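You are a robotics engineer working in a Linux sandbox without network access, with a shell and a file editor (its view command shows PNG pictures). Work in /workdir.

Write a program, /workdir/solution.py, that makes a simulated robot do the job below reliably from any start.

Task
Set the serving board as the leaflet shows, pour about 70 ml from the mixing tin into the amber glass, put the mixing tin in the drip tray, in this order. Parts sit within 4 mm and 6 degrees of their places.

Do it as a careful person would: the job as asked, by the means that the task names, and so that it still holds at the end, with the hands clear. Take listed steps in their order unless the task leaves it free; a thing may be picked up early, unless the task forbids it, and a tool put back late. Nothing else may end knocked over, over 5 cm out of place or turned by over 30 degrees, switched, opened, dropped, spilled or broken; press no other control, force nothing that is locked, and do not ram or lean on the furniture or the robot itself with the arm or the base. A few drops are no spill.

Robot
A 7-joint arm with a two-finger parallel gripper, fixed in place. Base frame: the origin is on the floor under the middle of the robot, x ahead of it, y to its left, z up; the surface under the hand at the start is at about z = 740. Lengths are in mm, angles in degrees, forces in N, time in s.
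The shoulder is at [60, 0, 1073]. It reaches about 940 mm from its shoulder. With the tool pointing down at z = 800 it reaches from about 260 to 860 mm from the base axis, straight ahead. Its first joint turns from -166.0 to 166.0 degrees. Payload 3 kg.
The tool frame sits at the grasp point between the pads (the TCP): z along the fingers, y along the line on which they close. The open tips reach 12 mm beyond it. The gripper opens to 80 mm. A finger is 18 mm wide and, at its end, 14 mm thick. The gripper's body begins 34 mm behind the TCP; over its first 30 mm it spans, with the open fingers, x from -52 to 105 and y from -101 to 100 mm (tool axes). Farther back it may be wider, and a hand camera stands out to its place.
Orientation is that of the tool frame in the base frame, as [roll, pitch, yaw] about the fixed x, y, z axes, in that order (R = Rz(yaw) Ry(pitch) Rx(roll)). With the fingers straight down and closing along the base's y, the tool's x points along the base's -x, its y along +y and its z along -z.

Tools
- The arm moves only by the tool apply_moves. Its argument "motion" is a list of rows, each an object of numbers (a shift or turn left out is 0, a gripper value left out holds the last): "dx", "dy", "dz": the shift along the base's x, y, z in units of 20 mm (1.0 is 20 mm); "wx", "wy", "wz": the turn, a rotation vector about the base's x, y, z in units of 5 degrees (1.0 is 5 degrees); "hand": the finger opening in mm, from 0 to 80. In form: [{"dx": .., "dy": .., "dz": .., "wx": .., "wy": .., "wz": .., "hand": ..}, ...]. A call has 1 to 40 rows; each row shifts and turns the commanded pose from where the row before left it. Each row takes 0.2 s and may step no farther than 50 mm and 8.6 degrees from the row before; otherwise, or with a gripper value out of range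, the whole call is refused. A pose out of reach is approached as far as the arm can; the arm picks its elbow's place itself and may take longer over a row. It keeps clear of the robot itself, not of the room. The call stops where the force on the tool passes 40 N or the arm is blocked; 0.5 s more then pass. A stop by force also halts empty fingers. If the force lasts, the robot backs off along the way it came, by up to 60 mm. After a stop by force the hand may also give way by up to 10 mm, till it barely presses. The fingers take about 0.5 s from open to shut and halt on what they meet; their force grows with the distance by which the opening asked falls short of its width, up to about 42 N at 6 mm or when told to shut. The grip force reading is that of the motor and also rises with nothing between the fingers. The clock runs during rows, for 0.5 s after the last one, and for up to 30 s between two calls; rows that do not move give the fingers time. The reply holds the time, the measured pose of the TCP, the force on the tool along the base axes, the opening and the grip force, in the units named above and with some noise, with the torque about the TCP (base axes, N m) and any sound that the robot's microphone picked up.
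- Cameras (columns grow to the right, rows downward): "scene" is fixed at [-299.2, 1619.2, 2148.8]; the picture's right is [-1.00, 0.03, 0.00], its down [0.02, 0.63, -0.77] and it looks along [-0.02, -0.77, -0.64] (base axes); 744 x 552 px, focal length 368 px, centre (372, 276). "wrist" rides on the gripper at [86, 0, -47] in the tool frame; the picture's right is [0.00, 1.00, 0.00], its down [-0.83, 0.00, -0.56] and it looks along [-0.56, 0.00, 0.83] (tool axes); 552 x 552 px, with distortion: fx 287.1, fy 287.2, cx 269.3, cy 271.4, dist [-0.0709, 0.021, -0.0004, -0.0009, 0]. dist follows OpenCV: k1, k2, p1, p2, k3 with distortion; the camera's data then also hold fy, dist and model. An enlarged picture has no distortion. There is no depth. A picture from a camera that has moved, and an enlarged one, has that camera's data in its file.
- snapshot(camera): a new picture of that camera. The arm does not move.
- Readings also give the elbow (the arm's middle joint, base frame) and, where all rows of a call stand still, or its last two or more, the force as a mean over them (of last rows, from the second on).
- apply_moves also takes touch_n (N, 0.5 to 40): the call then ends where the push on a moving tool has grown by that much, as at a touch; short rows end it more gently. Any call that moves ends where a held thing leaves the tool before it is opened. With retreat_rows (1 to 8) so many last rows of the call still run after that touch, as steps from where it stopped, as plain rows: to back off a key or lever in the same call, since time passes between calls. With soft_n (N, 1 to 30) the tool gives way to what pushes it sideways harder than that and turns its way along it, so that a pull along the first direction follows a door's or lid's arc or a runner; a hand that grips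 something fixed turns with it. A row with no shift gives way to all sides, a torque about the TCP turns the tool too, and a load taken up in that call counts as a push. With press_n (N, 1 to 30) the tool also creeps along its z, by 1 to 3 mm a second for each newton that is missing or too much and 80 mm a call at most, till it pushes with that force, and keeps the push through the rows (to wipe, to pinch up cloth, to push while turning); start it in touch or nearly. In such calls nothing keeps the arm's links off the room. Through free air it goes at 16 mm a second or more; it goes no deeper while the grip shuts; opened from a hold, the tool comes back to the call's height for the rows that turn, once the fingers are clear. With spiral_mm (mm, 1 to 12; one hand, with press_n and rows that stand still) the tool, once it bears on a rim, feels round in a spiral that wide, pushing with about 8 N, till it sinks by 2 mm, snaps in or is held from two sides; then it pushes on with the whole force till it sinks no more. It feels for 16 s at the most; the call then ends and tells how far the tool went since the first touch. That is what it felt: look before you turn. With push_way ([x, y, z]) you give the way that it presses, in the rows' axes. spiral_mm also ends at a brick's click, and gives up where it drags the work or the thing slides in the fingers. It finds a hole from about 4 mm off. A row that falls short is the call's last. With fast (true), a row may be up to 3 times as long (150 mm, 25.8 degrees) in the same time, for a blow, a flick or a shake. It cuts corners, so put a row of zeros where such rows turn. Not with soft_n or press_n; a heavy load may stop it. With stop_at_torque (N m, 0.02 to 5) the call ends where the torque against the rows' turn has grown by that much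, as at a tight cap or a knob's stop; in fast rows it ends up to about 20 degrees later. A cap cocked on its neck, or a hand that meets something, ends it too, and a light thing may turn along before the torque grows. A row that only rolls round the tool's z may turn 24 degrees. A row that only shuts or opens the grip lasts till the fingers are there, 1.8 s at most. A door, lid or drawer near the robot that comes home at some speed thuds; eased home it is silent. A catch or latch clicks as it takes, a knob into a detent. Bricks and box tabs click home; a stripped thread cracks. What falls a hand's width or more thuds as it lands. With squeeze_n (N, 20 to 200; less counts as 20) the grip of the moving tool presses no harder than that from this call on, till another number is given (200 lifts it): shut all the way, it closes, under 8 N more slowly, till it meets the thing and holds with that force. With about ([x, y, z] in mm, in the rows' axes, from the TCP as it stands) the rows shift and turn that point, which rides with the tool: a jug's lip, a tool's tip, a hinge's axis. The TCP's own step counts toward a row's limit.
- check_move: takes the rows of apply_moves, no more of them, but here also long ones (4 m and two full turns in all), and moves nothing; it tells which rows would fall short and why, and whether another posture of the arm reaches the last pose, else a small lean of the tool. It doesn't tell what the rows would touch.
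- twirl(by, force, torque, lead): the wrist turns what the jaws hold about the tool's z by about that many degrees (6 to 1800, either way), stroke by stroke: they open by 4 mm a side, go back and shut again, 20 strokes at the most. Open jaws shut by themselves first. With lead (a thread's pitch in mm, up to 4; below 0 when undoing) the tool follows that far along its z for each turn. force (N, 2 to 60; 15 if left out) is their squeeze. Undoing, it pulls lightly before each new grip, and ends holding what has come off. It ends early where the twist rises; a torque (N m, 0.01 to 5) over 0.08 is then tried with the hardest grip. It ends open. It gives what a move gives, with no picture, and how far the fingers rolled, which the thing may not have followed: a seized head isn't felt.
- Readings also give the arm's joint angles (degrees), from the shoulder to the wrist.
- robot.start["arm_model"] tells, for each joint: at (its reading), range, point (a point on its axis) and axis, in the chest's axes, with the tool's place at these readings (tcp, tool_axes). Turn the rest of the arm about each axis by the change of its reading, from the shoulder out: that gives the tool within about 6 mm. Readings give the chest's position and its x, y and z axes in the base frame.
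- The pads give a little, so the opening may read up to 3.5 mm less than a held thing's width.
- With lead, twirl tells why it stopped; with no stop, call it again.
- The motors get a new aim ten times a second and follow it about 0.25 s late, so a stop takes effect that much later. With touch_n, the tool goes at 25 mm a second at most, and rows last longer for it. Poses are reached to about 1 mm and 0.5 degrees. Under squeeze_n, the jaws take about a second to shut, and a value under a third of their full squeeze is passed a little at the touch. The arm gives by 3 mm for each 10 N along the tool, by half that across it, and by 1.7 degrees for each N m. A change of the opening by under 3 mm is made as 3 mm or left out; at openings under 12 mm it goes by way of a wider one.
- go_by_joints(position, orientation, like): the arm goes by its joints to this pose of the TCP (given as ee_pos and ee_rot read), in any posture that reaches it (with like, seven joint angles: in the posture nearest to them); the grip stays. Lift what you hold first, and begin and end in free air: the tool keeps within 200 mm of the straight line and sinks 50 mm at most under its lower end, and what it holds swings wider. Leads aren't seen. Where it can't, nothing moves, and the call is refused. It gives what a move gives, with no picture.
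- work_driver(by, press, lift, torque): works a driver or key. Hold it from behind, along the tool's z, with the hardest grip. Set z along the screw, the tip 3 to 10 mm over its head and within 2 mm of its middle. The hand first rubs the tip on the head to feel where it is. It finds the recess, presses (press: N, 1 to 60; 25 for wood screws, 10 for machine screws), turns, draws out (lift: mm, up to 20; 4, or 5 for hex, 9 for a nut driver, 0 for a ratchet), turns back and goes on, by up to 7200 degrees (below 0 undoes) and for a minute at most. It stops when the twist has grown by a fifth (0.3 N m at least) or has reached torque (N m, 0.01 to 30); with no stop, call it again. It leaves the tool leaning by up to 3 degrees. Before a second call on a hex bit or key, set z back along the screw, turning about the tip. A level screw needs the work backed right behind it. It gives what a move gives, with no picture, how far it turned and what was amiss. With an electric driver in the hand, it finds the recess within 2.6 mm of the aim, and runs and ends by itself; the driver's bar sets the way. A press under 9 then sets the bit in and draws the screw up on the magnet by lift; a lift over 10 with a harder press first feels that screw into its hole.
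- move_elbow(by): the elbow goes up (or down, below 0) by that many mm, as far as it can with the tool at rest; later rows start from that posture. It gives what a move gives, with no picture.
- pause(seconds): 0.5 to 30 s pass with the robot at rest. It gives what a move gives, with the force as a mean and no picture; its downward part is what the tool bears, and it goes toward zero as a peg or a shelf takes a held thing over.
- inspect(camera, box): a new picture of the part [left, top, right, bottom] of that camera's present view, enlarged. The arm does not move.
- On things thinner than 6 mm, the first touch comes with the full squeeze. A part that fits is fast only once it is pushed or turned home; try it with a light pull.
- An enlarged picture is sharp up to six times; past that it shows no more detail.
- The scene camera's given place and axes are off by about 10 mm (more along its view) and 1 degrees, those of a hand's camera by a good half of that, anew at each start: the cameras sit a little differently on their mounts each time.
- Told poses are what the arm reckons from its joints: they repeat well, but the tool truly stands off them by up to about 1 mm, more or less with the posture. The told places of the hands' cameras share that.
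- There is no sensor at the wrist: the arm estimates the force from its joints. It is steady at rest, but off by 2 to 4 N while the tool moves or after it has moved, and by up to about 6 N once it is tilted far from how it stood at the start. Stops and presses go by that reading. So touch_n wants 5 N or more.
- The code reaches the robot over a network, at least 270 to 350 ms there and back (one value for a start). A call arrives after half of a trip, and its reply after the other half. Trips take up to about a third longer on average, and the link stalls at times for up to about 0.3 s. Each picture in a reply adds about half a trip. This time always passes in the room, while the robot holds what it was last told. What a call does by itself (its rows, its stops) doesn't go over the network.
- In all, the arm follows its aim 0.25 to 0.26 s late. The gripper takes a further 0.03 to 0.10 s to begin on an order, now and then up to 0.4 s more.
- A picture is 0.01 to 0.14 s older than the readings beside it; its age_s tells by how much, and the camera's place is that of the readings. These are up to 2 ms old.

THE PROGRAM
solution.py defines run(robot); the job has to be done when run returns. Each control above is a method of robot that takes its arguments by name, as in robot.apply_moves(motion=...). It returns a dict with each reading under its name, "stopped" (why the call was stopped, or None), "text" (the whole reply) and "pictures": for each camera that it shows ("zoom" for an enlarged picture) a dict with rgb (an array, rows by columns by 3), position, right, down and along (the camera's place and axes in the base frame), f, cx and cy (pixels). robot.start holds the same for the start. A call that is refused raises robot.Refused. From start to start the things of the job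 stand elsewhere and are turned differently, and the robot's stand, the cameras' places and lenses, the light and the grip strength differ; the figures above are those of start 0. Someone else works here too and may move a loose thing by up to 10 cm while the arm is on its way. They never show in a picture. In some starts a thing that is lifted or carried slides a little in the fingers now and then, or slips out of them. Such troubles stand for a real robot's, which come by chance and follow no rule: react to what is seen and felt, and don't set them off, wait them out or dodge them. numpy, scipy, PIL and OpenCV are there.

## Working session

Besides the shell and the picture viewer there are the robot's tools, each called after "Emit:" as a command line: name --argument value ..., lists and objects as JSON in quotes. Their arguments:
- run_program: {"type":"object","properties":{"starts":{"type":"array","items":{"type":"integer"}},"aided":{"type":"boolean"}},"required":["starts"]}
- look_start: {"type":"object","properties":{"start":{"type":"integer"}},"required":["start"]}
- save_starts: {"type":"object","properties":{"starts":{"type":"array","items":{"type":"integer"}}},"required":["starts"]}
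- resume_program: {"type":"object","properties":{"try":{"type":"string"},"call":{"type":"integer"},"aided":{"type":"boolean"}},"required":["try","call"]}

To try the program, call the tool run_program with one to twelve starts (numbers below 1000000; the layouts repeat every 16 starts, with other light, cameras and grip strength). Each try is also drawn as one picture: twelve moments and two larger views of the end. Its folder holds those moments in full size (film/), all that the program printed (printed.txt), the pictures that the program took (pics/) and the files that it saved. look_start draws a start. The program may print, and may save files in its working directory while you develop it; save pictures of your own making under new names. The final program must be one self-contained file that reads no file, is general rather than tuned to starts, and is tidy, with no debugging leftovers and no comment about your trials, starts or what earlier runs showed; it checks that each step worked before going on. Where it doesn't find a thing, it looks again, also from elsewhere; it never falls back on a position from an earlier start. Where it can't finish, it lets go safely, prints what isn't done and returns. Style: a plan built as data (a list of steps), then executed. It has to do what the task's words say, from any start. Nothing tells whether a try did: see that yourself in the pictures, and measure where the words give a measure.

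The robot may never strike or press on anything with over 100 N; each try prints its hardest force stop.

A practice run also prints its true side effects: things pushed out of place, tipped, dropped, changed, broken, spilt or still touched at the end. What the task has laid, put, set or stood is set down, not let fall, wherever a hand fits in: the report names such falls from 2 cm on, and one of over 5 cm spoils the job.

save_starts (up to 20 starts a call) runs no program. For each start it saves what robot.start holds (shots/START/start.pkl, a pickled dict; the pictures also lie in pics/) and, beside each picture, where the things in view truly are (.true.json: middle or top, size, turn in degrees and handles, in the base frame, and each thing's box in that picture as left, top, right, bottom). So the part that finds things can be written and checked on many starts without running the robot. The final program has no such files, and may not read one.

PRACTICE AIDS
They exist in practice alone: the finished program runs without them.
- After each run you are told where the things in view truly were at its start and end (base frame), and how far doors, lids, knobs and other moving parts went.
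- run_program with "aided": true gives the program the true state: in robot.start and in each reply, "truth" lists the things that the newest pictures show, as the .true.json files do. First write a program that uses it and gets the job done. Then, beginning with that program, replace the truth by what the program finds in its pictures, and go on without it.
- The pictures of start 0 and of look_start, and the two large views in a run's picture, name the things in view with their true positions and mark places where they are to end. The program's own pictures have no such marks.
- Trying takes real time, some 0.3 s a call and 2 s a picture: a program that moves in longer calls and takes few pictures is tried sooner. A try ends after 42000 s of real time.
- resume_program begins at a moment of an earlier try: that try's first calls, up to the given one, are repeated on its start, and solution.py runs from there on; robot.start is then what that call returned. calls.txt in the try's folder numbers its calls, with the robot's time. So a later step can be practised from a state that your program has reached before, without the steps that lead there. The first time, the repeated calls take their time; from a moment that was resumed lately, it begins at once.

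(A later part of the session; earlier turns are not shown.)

View /workdir/dev/v.png

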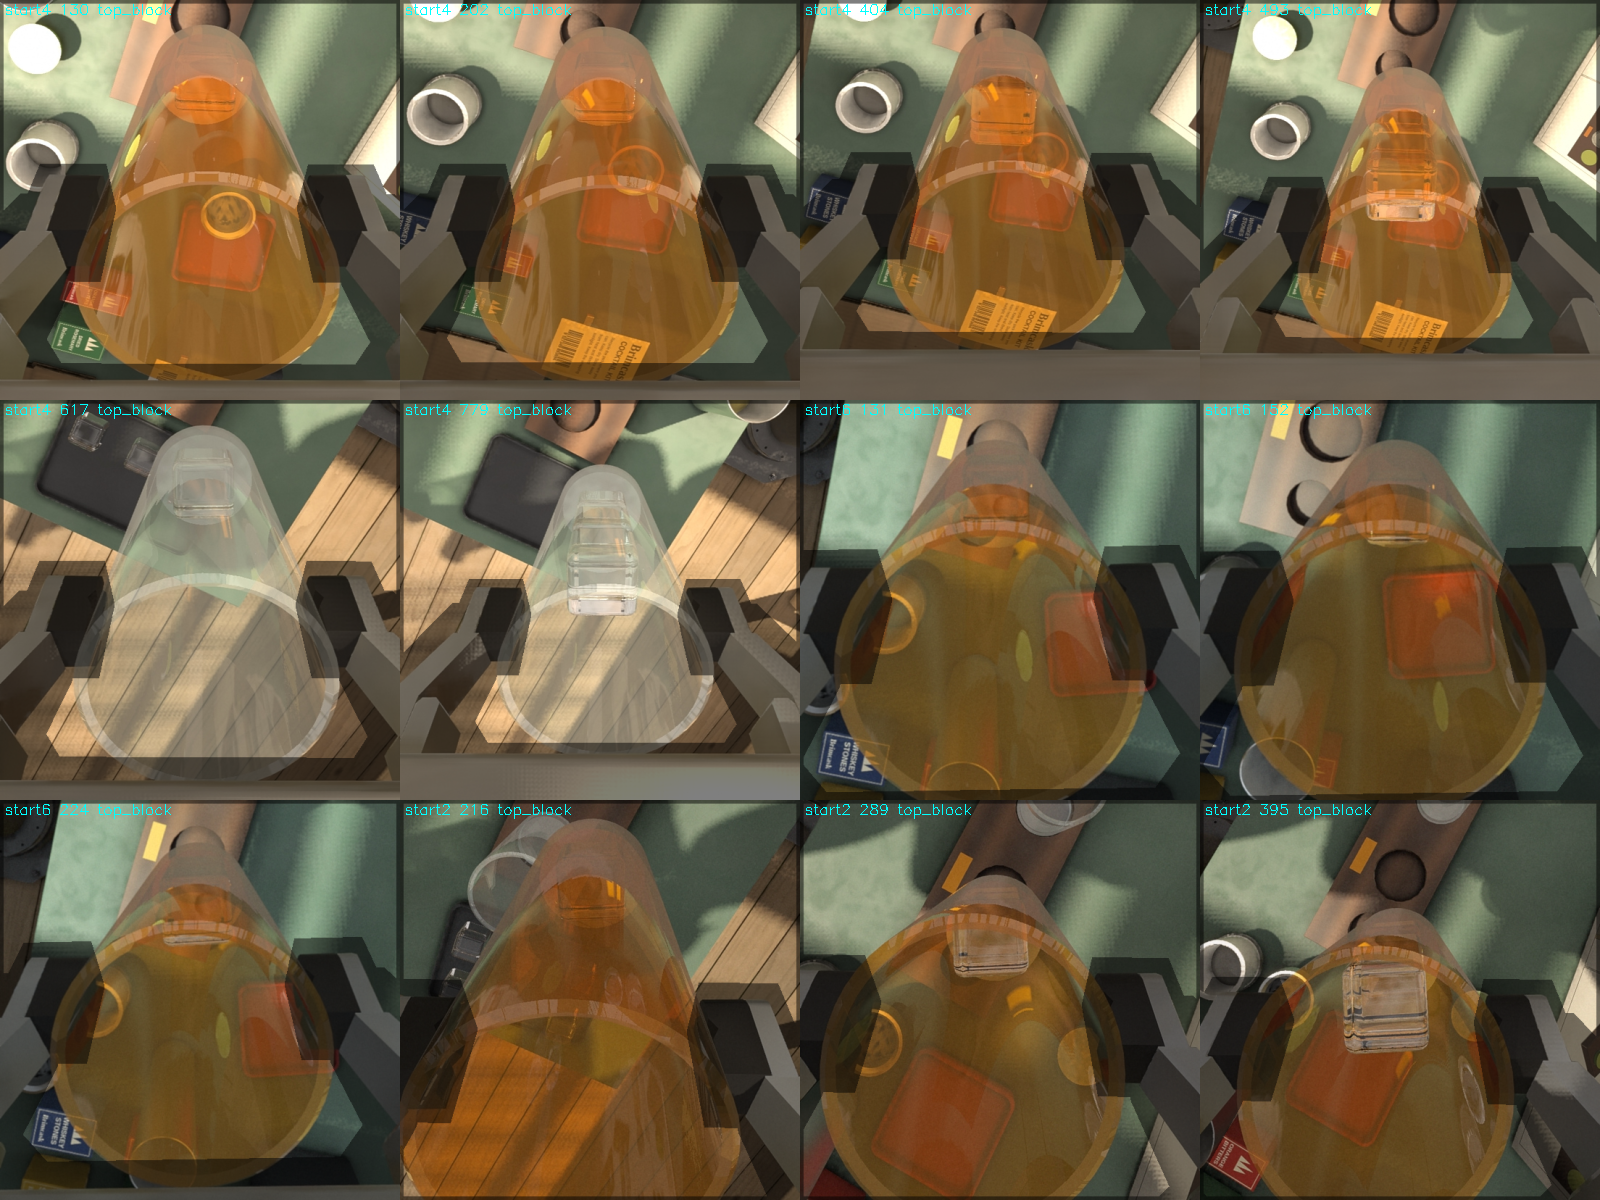

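```bash
cd /workdir; wc -l src/*.py
```

```text
   93 src/10_base.py
  269 src/20_arm.py
   94 src/30_room.py
  160 src/40_view.py
  225 src/50_find.py
   47 src/55_liquid.py
  286 src/60_scene.py
  524 src/70_skills.py
   81 src/80_plan.py
 1779 total
```

```bash
cd /workdir; cat src/10_base.py src/20_arm.py src/30_room.py
```

```text
"""Sets the serving board, pours a measure from the mixing tin and puts the tin in the drip tray.

Lengths are in mm, angles in degrees and volumes in ml, all in the robot's base frame.
"""
import contextlib
import copy
import itertools
from dataclasses import dataclass, replace

import cv2
import numpy as np
from scipy.optimize import brentq, least_squares
from scipy.spatial.transform import Rotation

# ---------------------------------------------------------------------------------------------
# The parts
# ---------------------------------------------------------------------------------------------

TABLE = 740.0
BOARD_SIZE, BOARD_HEIGHT, RECESS_DEPTH = (260.0, 105.0), 24.0, 12.0
RECESSES = {"end recess": ((-80.0, 10.0), 29.8),
            "middle recess": ((20.0, 10.0), 29.8),
            "small recess": ((93.0, 10.0), 22.9)}
LABEL_AT, LABEL_SIZE = (20.0, -37.5), (40.0, 14.0)
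ICE_TRAY_SIZE, ICE_TRAY_HEIGHT = (125.0, 185.0), 9.0
DRIP_TRAY_SIZE, DRIP_TRAY_HEIGHT = (110.0, 110.0), 12.0
TRAY_FLOOR = 4.0
ICE, ICE_ROUNDING = 29.0, 2.5
# Round things are given by their radii and heights.
GLASS, GLASS_BORE, GLASS_HEIGHT, GLASS_FLOOR = 28.9, 25.85, 140.0, 12.0
TIN, TIN_FOOT, TIN_HEIGHT = 27.9, 24.0, 125.0
TIN_BORE, TIN_FOOT_BORE, TIN_DEPTH = 26.8, 22.8, 123.0
LIME, LIME_HEIGHT = 26.0, 23.5
STRAINER, STRAINER_HEIGHT, STRAINER_BAND = 29.1, 45.0, 14.5
REST, REST_BORE, REST_HEIGHT = 30.7, 26.0, 38.7

UP = np.array([0.0, 0.0, 1.0])


class Trouble(Exception):
    """A step cannot be carried on as planned."""


class Missing(Trouble):
    """A thing is not where it was thought to be."""


def level(azimuth):
    """Level unit vectors toward the given azimuths."""
    a = np.radians(azimuth)
    return np.stack([np.cos(a), np.sin(a), np.zeros_like(a)], -1)


def azimuth_of(vector):
    vector = np.asarray(vector)
    return np.degrees(np.arctan2(vector[..., 1], vector[..., 0]))


def wrap(angle, period=360.0):
    return (angle + period / 2) % period - period / 2


def apart(a, b):
    """Level distance between two points."""
    return float(np.hypot(a[0] - b[0], a[1] - b[1]))


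def at_height(point, z):
    return np.array([point[0], point[1], z], float)


def turned(yaw, tilt):
    """The axes of things that are turned by `yaw` and tilted that way by `tilt`."""
    yaw, tilt = np.broadcast_arrays(np.asarray(yaw, float), np.radians(tilt))
    ahead, cos, sin = level(yaw), np.cos(tilt)[..., None], np.sin(tilt)[..., None]
    return np.stack([ahead * cos - UP * sin, level(yaw + 90), ahead * sin + UP * cos], -2)


@dataclass
class Thing:
    """Where a thing is: the middle of its top face or rim, its turn and its tilt."""
    top: np.ndarray
    yaw: float = 0.0
    tilt: float = 0.0
    score: float = 0.0

    @property
    def row(self):
        return np.r_[self.top, self.yaw, self.tilt]

    def points(self, offsets):
        """Points given in the thing's own axes."""
        return self.top + np.asarray(offsets, float) @ turned(self.yaw, self.tilt)
# ---------------------------------------------------------------------------------------------
# The arm
# ---------------------------------------------------------------------------------------------

TIP, PAD_HALF_WIDTH = 12.0, 9.0
TRAVEL_HEIGHT, SKEW = 1050.0, 16.0
CAMERA_AT, CAMERA_LEAN = np.array([85.6, 0.1, -46.7]), 34.2
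CAMERA_AXES = Rotation.from_euler("zy", [90.0, -CAMERA_LEAN], degrees=True).as_matrix()
MAST, MAST_BERTH = np.array([-150.0, 180.0]), 150.0
# Balls that hold the forearm: their places from the wrist along its two axes, and their radii.
FOREARM = np.array([(0, 0, 70), (-70, 0, 70), (-140, 0, 70), (-210, 10, 75), (-290, 0, 80),
                    (-380, 0, 80), (0, 80, 64), (-70, 85, 58), (-140, 75, 58)], float)


def tool_axes(heading, lean, roll=0.0):
    """Tool frames. From pointing down with the camera toward `heading`, the tool leans that way
    by `lean`, and then tips to one side, and a little forward, by `roll`."""
    heading, lean, roll = np.broadcast_arrays(heading, lean, roll)
    skew = SKEW * np.sign(roll.ravel())
    tipped = Rotation.from_euler("ZXZ", np.c_[heading.ravel() + skew, roll.ravel(), -skew], True)
    turns = tipped * Rotation.from_euler("Y", -lean.reshape(-1, 1), True)
    return turns.as_matrix().reshape(heading.shape + (3, 3)) * [1, -1, -1]


@dataclass
class Pose:
    point: np.ndarray
    heading: float
    lean: float
    roll: float = 0.0

    @property
    def axes(self):
        return tool_axes(self.heading, self.lean, self.roll)

    def shifted(self, by):
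        return replace(self, point=self.point + by)

    def raised_to(self, z):
        return replace(self, point=at_height(self.point, z))


def pose_of(point, axes):
    roll = np.degrees(np.arcsin(np.clip(-axes[2, 1] / np.cos(np.radians(SKEW)), -1, 1)))
    heading = azimuth_of(axes[:, 1]) - azimuth_of(tool_axes(0.0, 0.0, roll)[:, 1])
    ahead, _, down = axes[:, 2] @ tool_axes(heading, 0.0, roll)
    return Pose(point, heading, np.degrees(np.arctan2(ahead, down)), roll)


def columns_of(poses):
    return map(np.array, zip(*((p.point, p.heading, p.lean, p.roll) for p in poses)))


class Linkage:
    """The arm's joints, to tell beforehand how easily poses are reached."""

    def __init__(self, start):
        model = start["arm_model"]
        chest, turn = np.array(start["chest position"]), np.array(start["chest axes"])
        self.zero, self.range = np.array(model["at"]), np.array(model["range"])
        self.points = chest + np.array(model["point"]) @ turn
        self.axes = np.array(model["axis"]) @ turn
        self.axes /= np.linalg.norm(self.axes, axis=1, keepdims=True)
        self.tcp = chest + np.array(model["tcp"]) @ turn
        self.tool = (np.array(model["tool_axes"]) @ turn).T
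        self.shoulder = self.points[0]

    def bearing(self, point):
        return azimuth_of(point - self.shoulder)

    def unwound(self, point, heading):
        """The heading as a number on the stretch that the last joint can turn through."""
        middle = self.bearing(point) + 180 - self.range[6].mean()
        return middle + wrap(heading - middle)

    def forward(self, angles):
        turn, shift = np.tile(np.eye(3), (len(angles), 1, 1)), np.zeros((len(angles), 3))
        points, axes = [], []
        for point, axis, change in zip(self.points, self.axes, np.radians(angles - self.zero).T):
            points.append(turn @ point + shift)
            axes.append(turn @ axis)
            turn = turn @ Rotation.from_rotvec(change[:, None] * axis).as_matrix()
            shift = points[-1] - turn @ point
        return turn @ self.tcp + shift, turn @ self.tool, np.stack(points, 1), np.stack(axes, 1)

    def at_reach(self, points, reach):
        """The points, brought to the given level distance from the shoulder."""
        outward = (points - self.shoulder) * [1, 1, 0]
        return points - outward + reach * level(azimuth_of(outward))

    def solve(self, points, headings, leans, rolls=0.0):
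        """For each pose: the degrees left before a stop or a stretch, points of the forearm, and
        the joint angles."""
        bearing, near = self.bearing(points), self.at_reach(points, 550.0)
        angles = np.tile([0.0, 15.0, 0.0, 105.0, 0.0, 60.0, 0.0], (len(points), 1))
        angles[:, 0], angles[:, 6] = bearing, bearing + 180 - self.unwound(points, headings)
        for count in range(-2, 20):
            first, second = np.clip([count / 8, count / 6 - 1], 0, 1)
            goal = tool_axes(headings, first * leans, second * rolls)
            tcp, tool, joints, axes = self.forward(angles)
            twist = Rotation.from_matrix(goal @ tool.transpose(0, 2, 1)).as_rotvec()
            error = np.hstack([near + second * (points - near) - tcp, 300 * twist])
            jacobian = np.concatenate([np.cross(axes, tcp[:, None] - joints), 300 * axes], 2)
            jacobian[:, 2] *= 0.3
            normal = jacobian.transpose(0, 2, 1) @ jacobian + 400 * np.eye(6)
            step = np.degrees(jacobian @ np.linalg.solve(normal, error[..., None]))[..., 0]
            step[:, 2] *= 0.3
            angles += step / np.maximum(1, abs(step).max(1, keepdims=True) / 25)
            angles[:, 3] = np.maximum(angles[:, 3], 33)
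        forearm = joints[:, 4, None] + FOREARM[:, :2] @ axes[:, 4:6]
        from_mast = np.linalg.norm(forearm[..., :2] - MAST, axis=2).min(1) - MAST_BERTH
        to_stops = np.minimum(angles - self.range[:, 0], self.range[:, 1] - angles).min(1)
        ease = np.min([to_stops, angles[:, 3] - 36, angles[:, 5], from_mast / 2], 0)
        return np.where(np.linalg.norm(error, axis=1) < 3, ease, -90), forearm, angles

    def ease(self, poses):
        """The least ease of reach among the poses."""
        return self.solve(*columns_of(poses))[0].min()


class Arm:
    """Moves the tool along straight, eased lines and keeps the latest readings."""

    def __init__(self, robot):
        self.robot, self.linkage, self.reading = robot, Linkage(robot.start), robot.start
        self.aim = self.measured()

    def measured(self):
        turn = Rotation.from_euler("xyz", self.reading["ee_rot"], degrees=True)
        return np.array(self.reading["ee_pos"], float), turn.as_matrix()

    @property
    def pose(self):
        return pose_of(*self.aim)

    @property
    def point(self):
        return self.measured()[0]

    @property
    def opening(self):
        return self.reading["opening"]

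    def line(self, start, goal, speed, spin):
        turn = self.linkage.unwound(goal.point, goal.heading)
        turn -= self.linkage.unwound(start.point, start.heading)
        way, tip, roll = goal.point - start.point, goal.lean - start.lean, goal.roll - start.roll
        seconds = max(np.linalg.norm(way) / speed, np.linalg.norm([turn, tip, roll]) / spin)
        count = max(1, int(np.ceil(seconds * 5 * np.pi / 2)))
        shares = (1 - np.cos(np.pi * np.arange(1, count + 1) / count)) / 2
        return [Pose(start.point + s * way, start.heading + s * turn, start.lean + s * tip,
                     start.roll + s * roll) for s in shares]

    def follow(self, poses, **options):
        """Runs through the poses, one row each. Returns why it stopped early, or None."""
        for first in range(0, len(poses), 40):
            rows, (point, axes) = [], self.aim
            for pose in poses[first:first + 40]:
                turn = Rotation.from_matrix(pose.axes @ axes.T).as_rotvec(degrees=True)
                values = np.r_[(pose.point - point) / 20, turn / 5].tolist()
                rows.append(dict(zip(("dx", "dy", "dz", "wx", "wy", "wz"), values)))
                point, axes = pose.point, pose.axes
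            self.reading = self.robot.apply_moves(motion=rows, **options)
            self.aim = point, axes
            if self.reading["stopped"] or np.linalg.norm(self.point - point) > 5:
                self.aim = self.measured()
                return self.reading["stopped"] or "the arm fell short"
        return None

    def path(self, stops, speed, spin):
        return [pose for leg in zip(stops, stops[1:]) for pose in self.line(*leg, speed, spin)]

    def move(self, *goals, speed=230.0, spin=40.0):
        """Moves through free air, by way of each of the goals."""
        self.run(self.path([self.pose, *goals], speed, spin))

    def run(self, poses):
        stopped = self.follow(poses)
        if stopped:
            raise Trouble(f"a move ended early ({stopped})")

    def route(self, start, goal):
        """Stops for going up, across and down to the goal, so that the hand turns where it has
        room to. Gives the ease of reach along them too."""
        start, end = (p.raised_to(max(TRAVEL_HEIGHT, p.point[2])) for p in (start, goal))
        wanted = min(12.0, self.linkage.ease([start, end]) - 3)
        routes = [[]]
        for reach in (600.0, 520.0):
            first, last = (replace(p, point=self.linkage.at_reach(p.point, reach))
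                           for p in (start, end))
            upright = [replace(p, lean=min(start.lean, goal.lean, key=abs)) for p in (first, last)]
            routes += [[first, last], [*upright, last], [first, *upright]]
        eases = []
        for stops in routes:
            eases.append(self.linkage.ease(self.path([start, *stops, end], 400.0, 70.0)))
            if eases[-1] >= wanted:
                break
        return [start, *routes[int(np.argmax(eases))], end, goal], max(eases)

    def travel(self, goal, **pace):
        """Goes over everything to the goal."""
        self.aim = self.measured()
        self.move(*self.route(self.pose, goal)[0][:-1], **pace)
        self.right_elbow()
        if goal.point[2] < TRAVEL_HEIGHT:
            self.move(goal, **pace)

    def right_elbow(self):
        """Brings the elbow back up where it has strayed to the side."""
        (ease,), _, (angles,) = self.linkage.solve(*columns_of([self.pose]))
        if ease > 0 and abs(self.reading["joint angles"][2] - angles[2]) > 20:
            point, axes = self.aim
            turn = Rotation.from_matrix(axes).as_euler("xyz", degrees=True)
            with contextlib.suppress(self.robot.Refused):
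                self.reading = self.robot.go_by_joints(position=point.tolist(), like=angles.tolist(),
                                                       orientation=turn.tolist())

    def settle(self, goal):
        """Takes out what the arm lags behind its aim."""
        self.move(goal)
        for _ in range(2):
            miss = goal.point - self.point
            if np.hypot(*miss[:2]) < 0.35:
                break
            self.follow([self.pose.shifted(miss)])

    def true_up(self, goal):
        """Rocks the hand a little till its joints, which stick, stop at just the goal's tilt."""
        for allowed in np.linspace(0.05, 0.15, 30):
            here, aim = pose_of(*self.measured()), self.pose
            miss, tip = goal.point - here.point, goal.lean - here.lean
            if max(abs(tip), abs(here.roll)) < allowed and np.hypot(*miss[:2]) < 0.8:
                break
            aim = Pose(aim.point + miss / 3, aim.heading, aim.lean + tip / 3,
                       aim.roll - here.roll / 3)
            if self.follow([replace(aim, lean=aim.lean + 1.5, roll=aim.roll + 1.5), aim]):
                break

    def feel_to(self, goal, step=4.0):
        """Goes straight to the goal's point. Tells whether it touched something on the way."""
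        here, way = self.pose, goal.point - self.pose.point
        shares = np.linspace(0, 1, 2 + int(np.linalg.norm(way) / step))[1:]
        return self.follow([here.shifted(s * way) for s in shares], touch_n=6.0) is not None

    def feel_down(self, z, step=4.0):
        return self.feel_to(self.pose.raised_to(z), step)

    def press_down(self, force, spiral, seconds=1.0):
        rows = [{"dz": 0.0}] * int(seconds * 5)
        self.reading = self.robot.apply_moves(motion=rows, press_n=force, spiral_mm=spiral,
                                              push_way=[0.0, 0.0, -1.0])
        self.aim = self.measured()

    def grip(self, opening, **options):
        self.reading = self.robot.apply_moves(motion=[{"hand": float(opening)}], **options)

    def pinch(self, opening):
        """Shuts the fingers on a soft thing, a little further each time, till they press it."""
        for asked in opening - 0.6 * np.arange(4):
            self.grip(asked + 5)
            self.grip(asked)
            self.wait(0.5)
            if self.reading["gripper_force"] > 1.5:
                break

    def wait(self, seconds):
        self.reading = self.robot.pause(seconds=seconds)


# ---------------------------------------------------------------------------------------------
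# Room for the hand
# ---------------------------------------------------------------------------------------------

def box_skin(xs, ys, zs, pitch=14.0):
    """Points over the surface of a box."""
    ticks = [np.linspace(a, b, int(np.ceil((b - a) / pitch)) + 1) for a, b in (xs, ys, zs)]
    grid = np.stack(np.meshgrid(*ticks), -1).reshape(-1, 3)
    return grid[((grid == grid.min(0)) | (grid == grid.max(0))).any(1)]


HAND_SKIN = np.vstack([box_skin((-22, 22), (-103, 103), (-60, -34)),
                       box_skin((-27, 27), (-104, 104), (-111, -70), 28.0),
                       box_skin((-53, -30), (-17, 17), (-84, -47)),
                       box_skin((79, 108), (-14, 14), (-85, -52)),
                       box_skin((30, 79), (-6, 6), (-98, -72), 26.0),
                       box_skin((-38, 38), (-90, -44), (-150, -113), 26.0)])


def finger_skin(opening):
    half = opening / 2
    one = np.vstack([box_skin((-9, 9), (half, half + 15), (-6, TIP), 9.0),
                     box_skin((-11, 11), (half + 10, half + 27), (-34, -18))])
    return np.vstack([one, one * [1, -1, 1]])


def hand_bodies(opening):
    """The parts of the hand that its camera sees, as convex bodies."""
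    half = opening / 2
    pad = box_skin((-10, 10), (half - 1, half + 16), (-7, TIP + 1))
    link = np.vstack([box_skin((-10, 10), (half + 6, half + 18), (-8, 4)),
                      box_skin((-12, 12), (half + 14, half + 34), (-36, -30))])
    root = box_skin((-12, 12), (half + 2, half + 30), (-36, -26))
    fingers = [part * [1, side, 1] for part in (pad, link, root) for side in (1, -1)]
    return fingers + [box_skin((-22, 22), (-104, 104), (-60, -33), 60.0)]


class HeightMap:
    """How high the table is built over, on a level grid."""
    CELL, HALF = 2.0, 620.0

    def __init__(self, middle):
        self.corner, self.size = np.array(middle[:2]) - self.HALF, int(2 * self.HALF / self.CELL)
        self.heights = np.zeros((self.size, self.size), np.float32)

    def cells(self, points):
        cells = np.rint((np.asarray(points)[..., :2] - self.corner) / self.CELL)
        return np.clip(cells, 0, self.size - 1).astype(np.int32)

    def points(self):
        x, y = np.meshgrid(*(start + self.CELL * np.arange(self.size) for start in self.corner))
        return np.stack([x, y, np.full_like(x, TABLE)], -1)

    def covered(self, outline):
        mask = np.zeros(self.heights.shape, np.uint8)
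        return cv2.fillConvexPoly(mask, cv2.convexHull(self.cells(outline)), 1) > 0

    def distance_to(self, mask):
        return cv2.distanceTransform((~mask).astype(np.uint8), cv2.DIST_L2, 5) * self.CELL

    def build(self, mask, z):
        self.heights = np.where(mask, np.maximum(self.heights, z), self.heights)

    def clearance(self, points):
        """The distance from each point to the nearest thing on the table; below zero inside."""
        cells = self.cells(points)
        index, nearest = cells[..., 1] * self.size + cells[..., 0], np.float32(200.0)
        z = points[..., 2].astype(np.float32)
        for top in np.unique(self.heights)[1:]:
            built = self.heights >= top
            beside, above = (self.distance_to(built) - self.distance_to(~built)).flat[index], z - top
            outside = np.hypot(np.maximum(beside, 0), np.maximum(above, 0))
            nearest = np.minimum(nearest, outside + np.minimum(np.maximum(beside, above), 0))
        return nearest


def rate_poses(linkage, room, poses, opening, load=np.zeros((0, 3)), arm_room=None):
    """Rates poses that are come to from above, by free room and by ease of reach.

    The rating is below zero where a pose is unfit. `load` holds points of a thing in the hand,
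    and `arm_room` takes the place of `room` for all that is behind the hand.
    """
    points, *angles = columns_of(poses)
    ease, forearm, _ = linkage.solve(points, *angles)
    lifted = np.c_[points[:, :2], np.maximum(points[:, 2], TRAVEL_HEIGHT)]
    ease = np.minimum(ease, linkage.solve(lifted, *angles[:2])[0])
    axes = tool_axes(*angles).transpose(0, 2, 1)
    skin = points[:, None] + np.vstack([HAND_SKIN, load, finger_skin(opening)]) @ axes
    wrist = points[:, None] + np.outer([-140, -180, -220, -260], UP) @ axes
    links = (arm_room or room).clearance(np.concatenate([wrist, forearm], 1))
    free = np.min([room.clearance(skin).min(1), (links - [*[50] * 4, *FOREARM[:, 2]]).min(1),
                   skin[:, :len(HAND_SKIN), 2].min(1) - TABLE - DRIP_TRAY_HEIGHT], 0)
    rating = np.minimum(free - 2, 1.5 * (ease - 2))
    return np.minimum(rating, 14) + 0.15 * np.clip(rating - 14, 0, 40)
```

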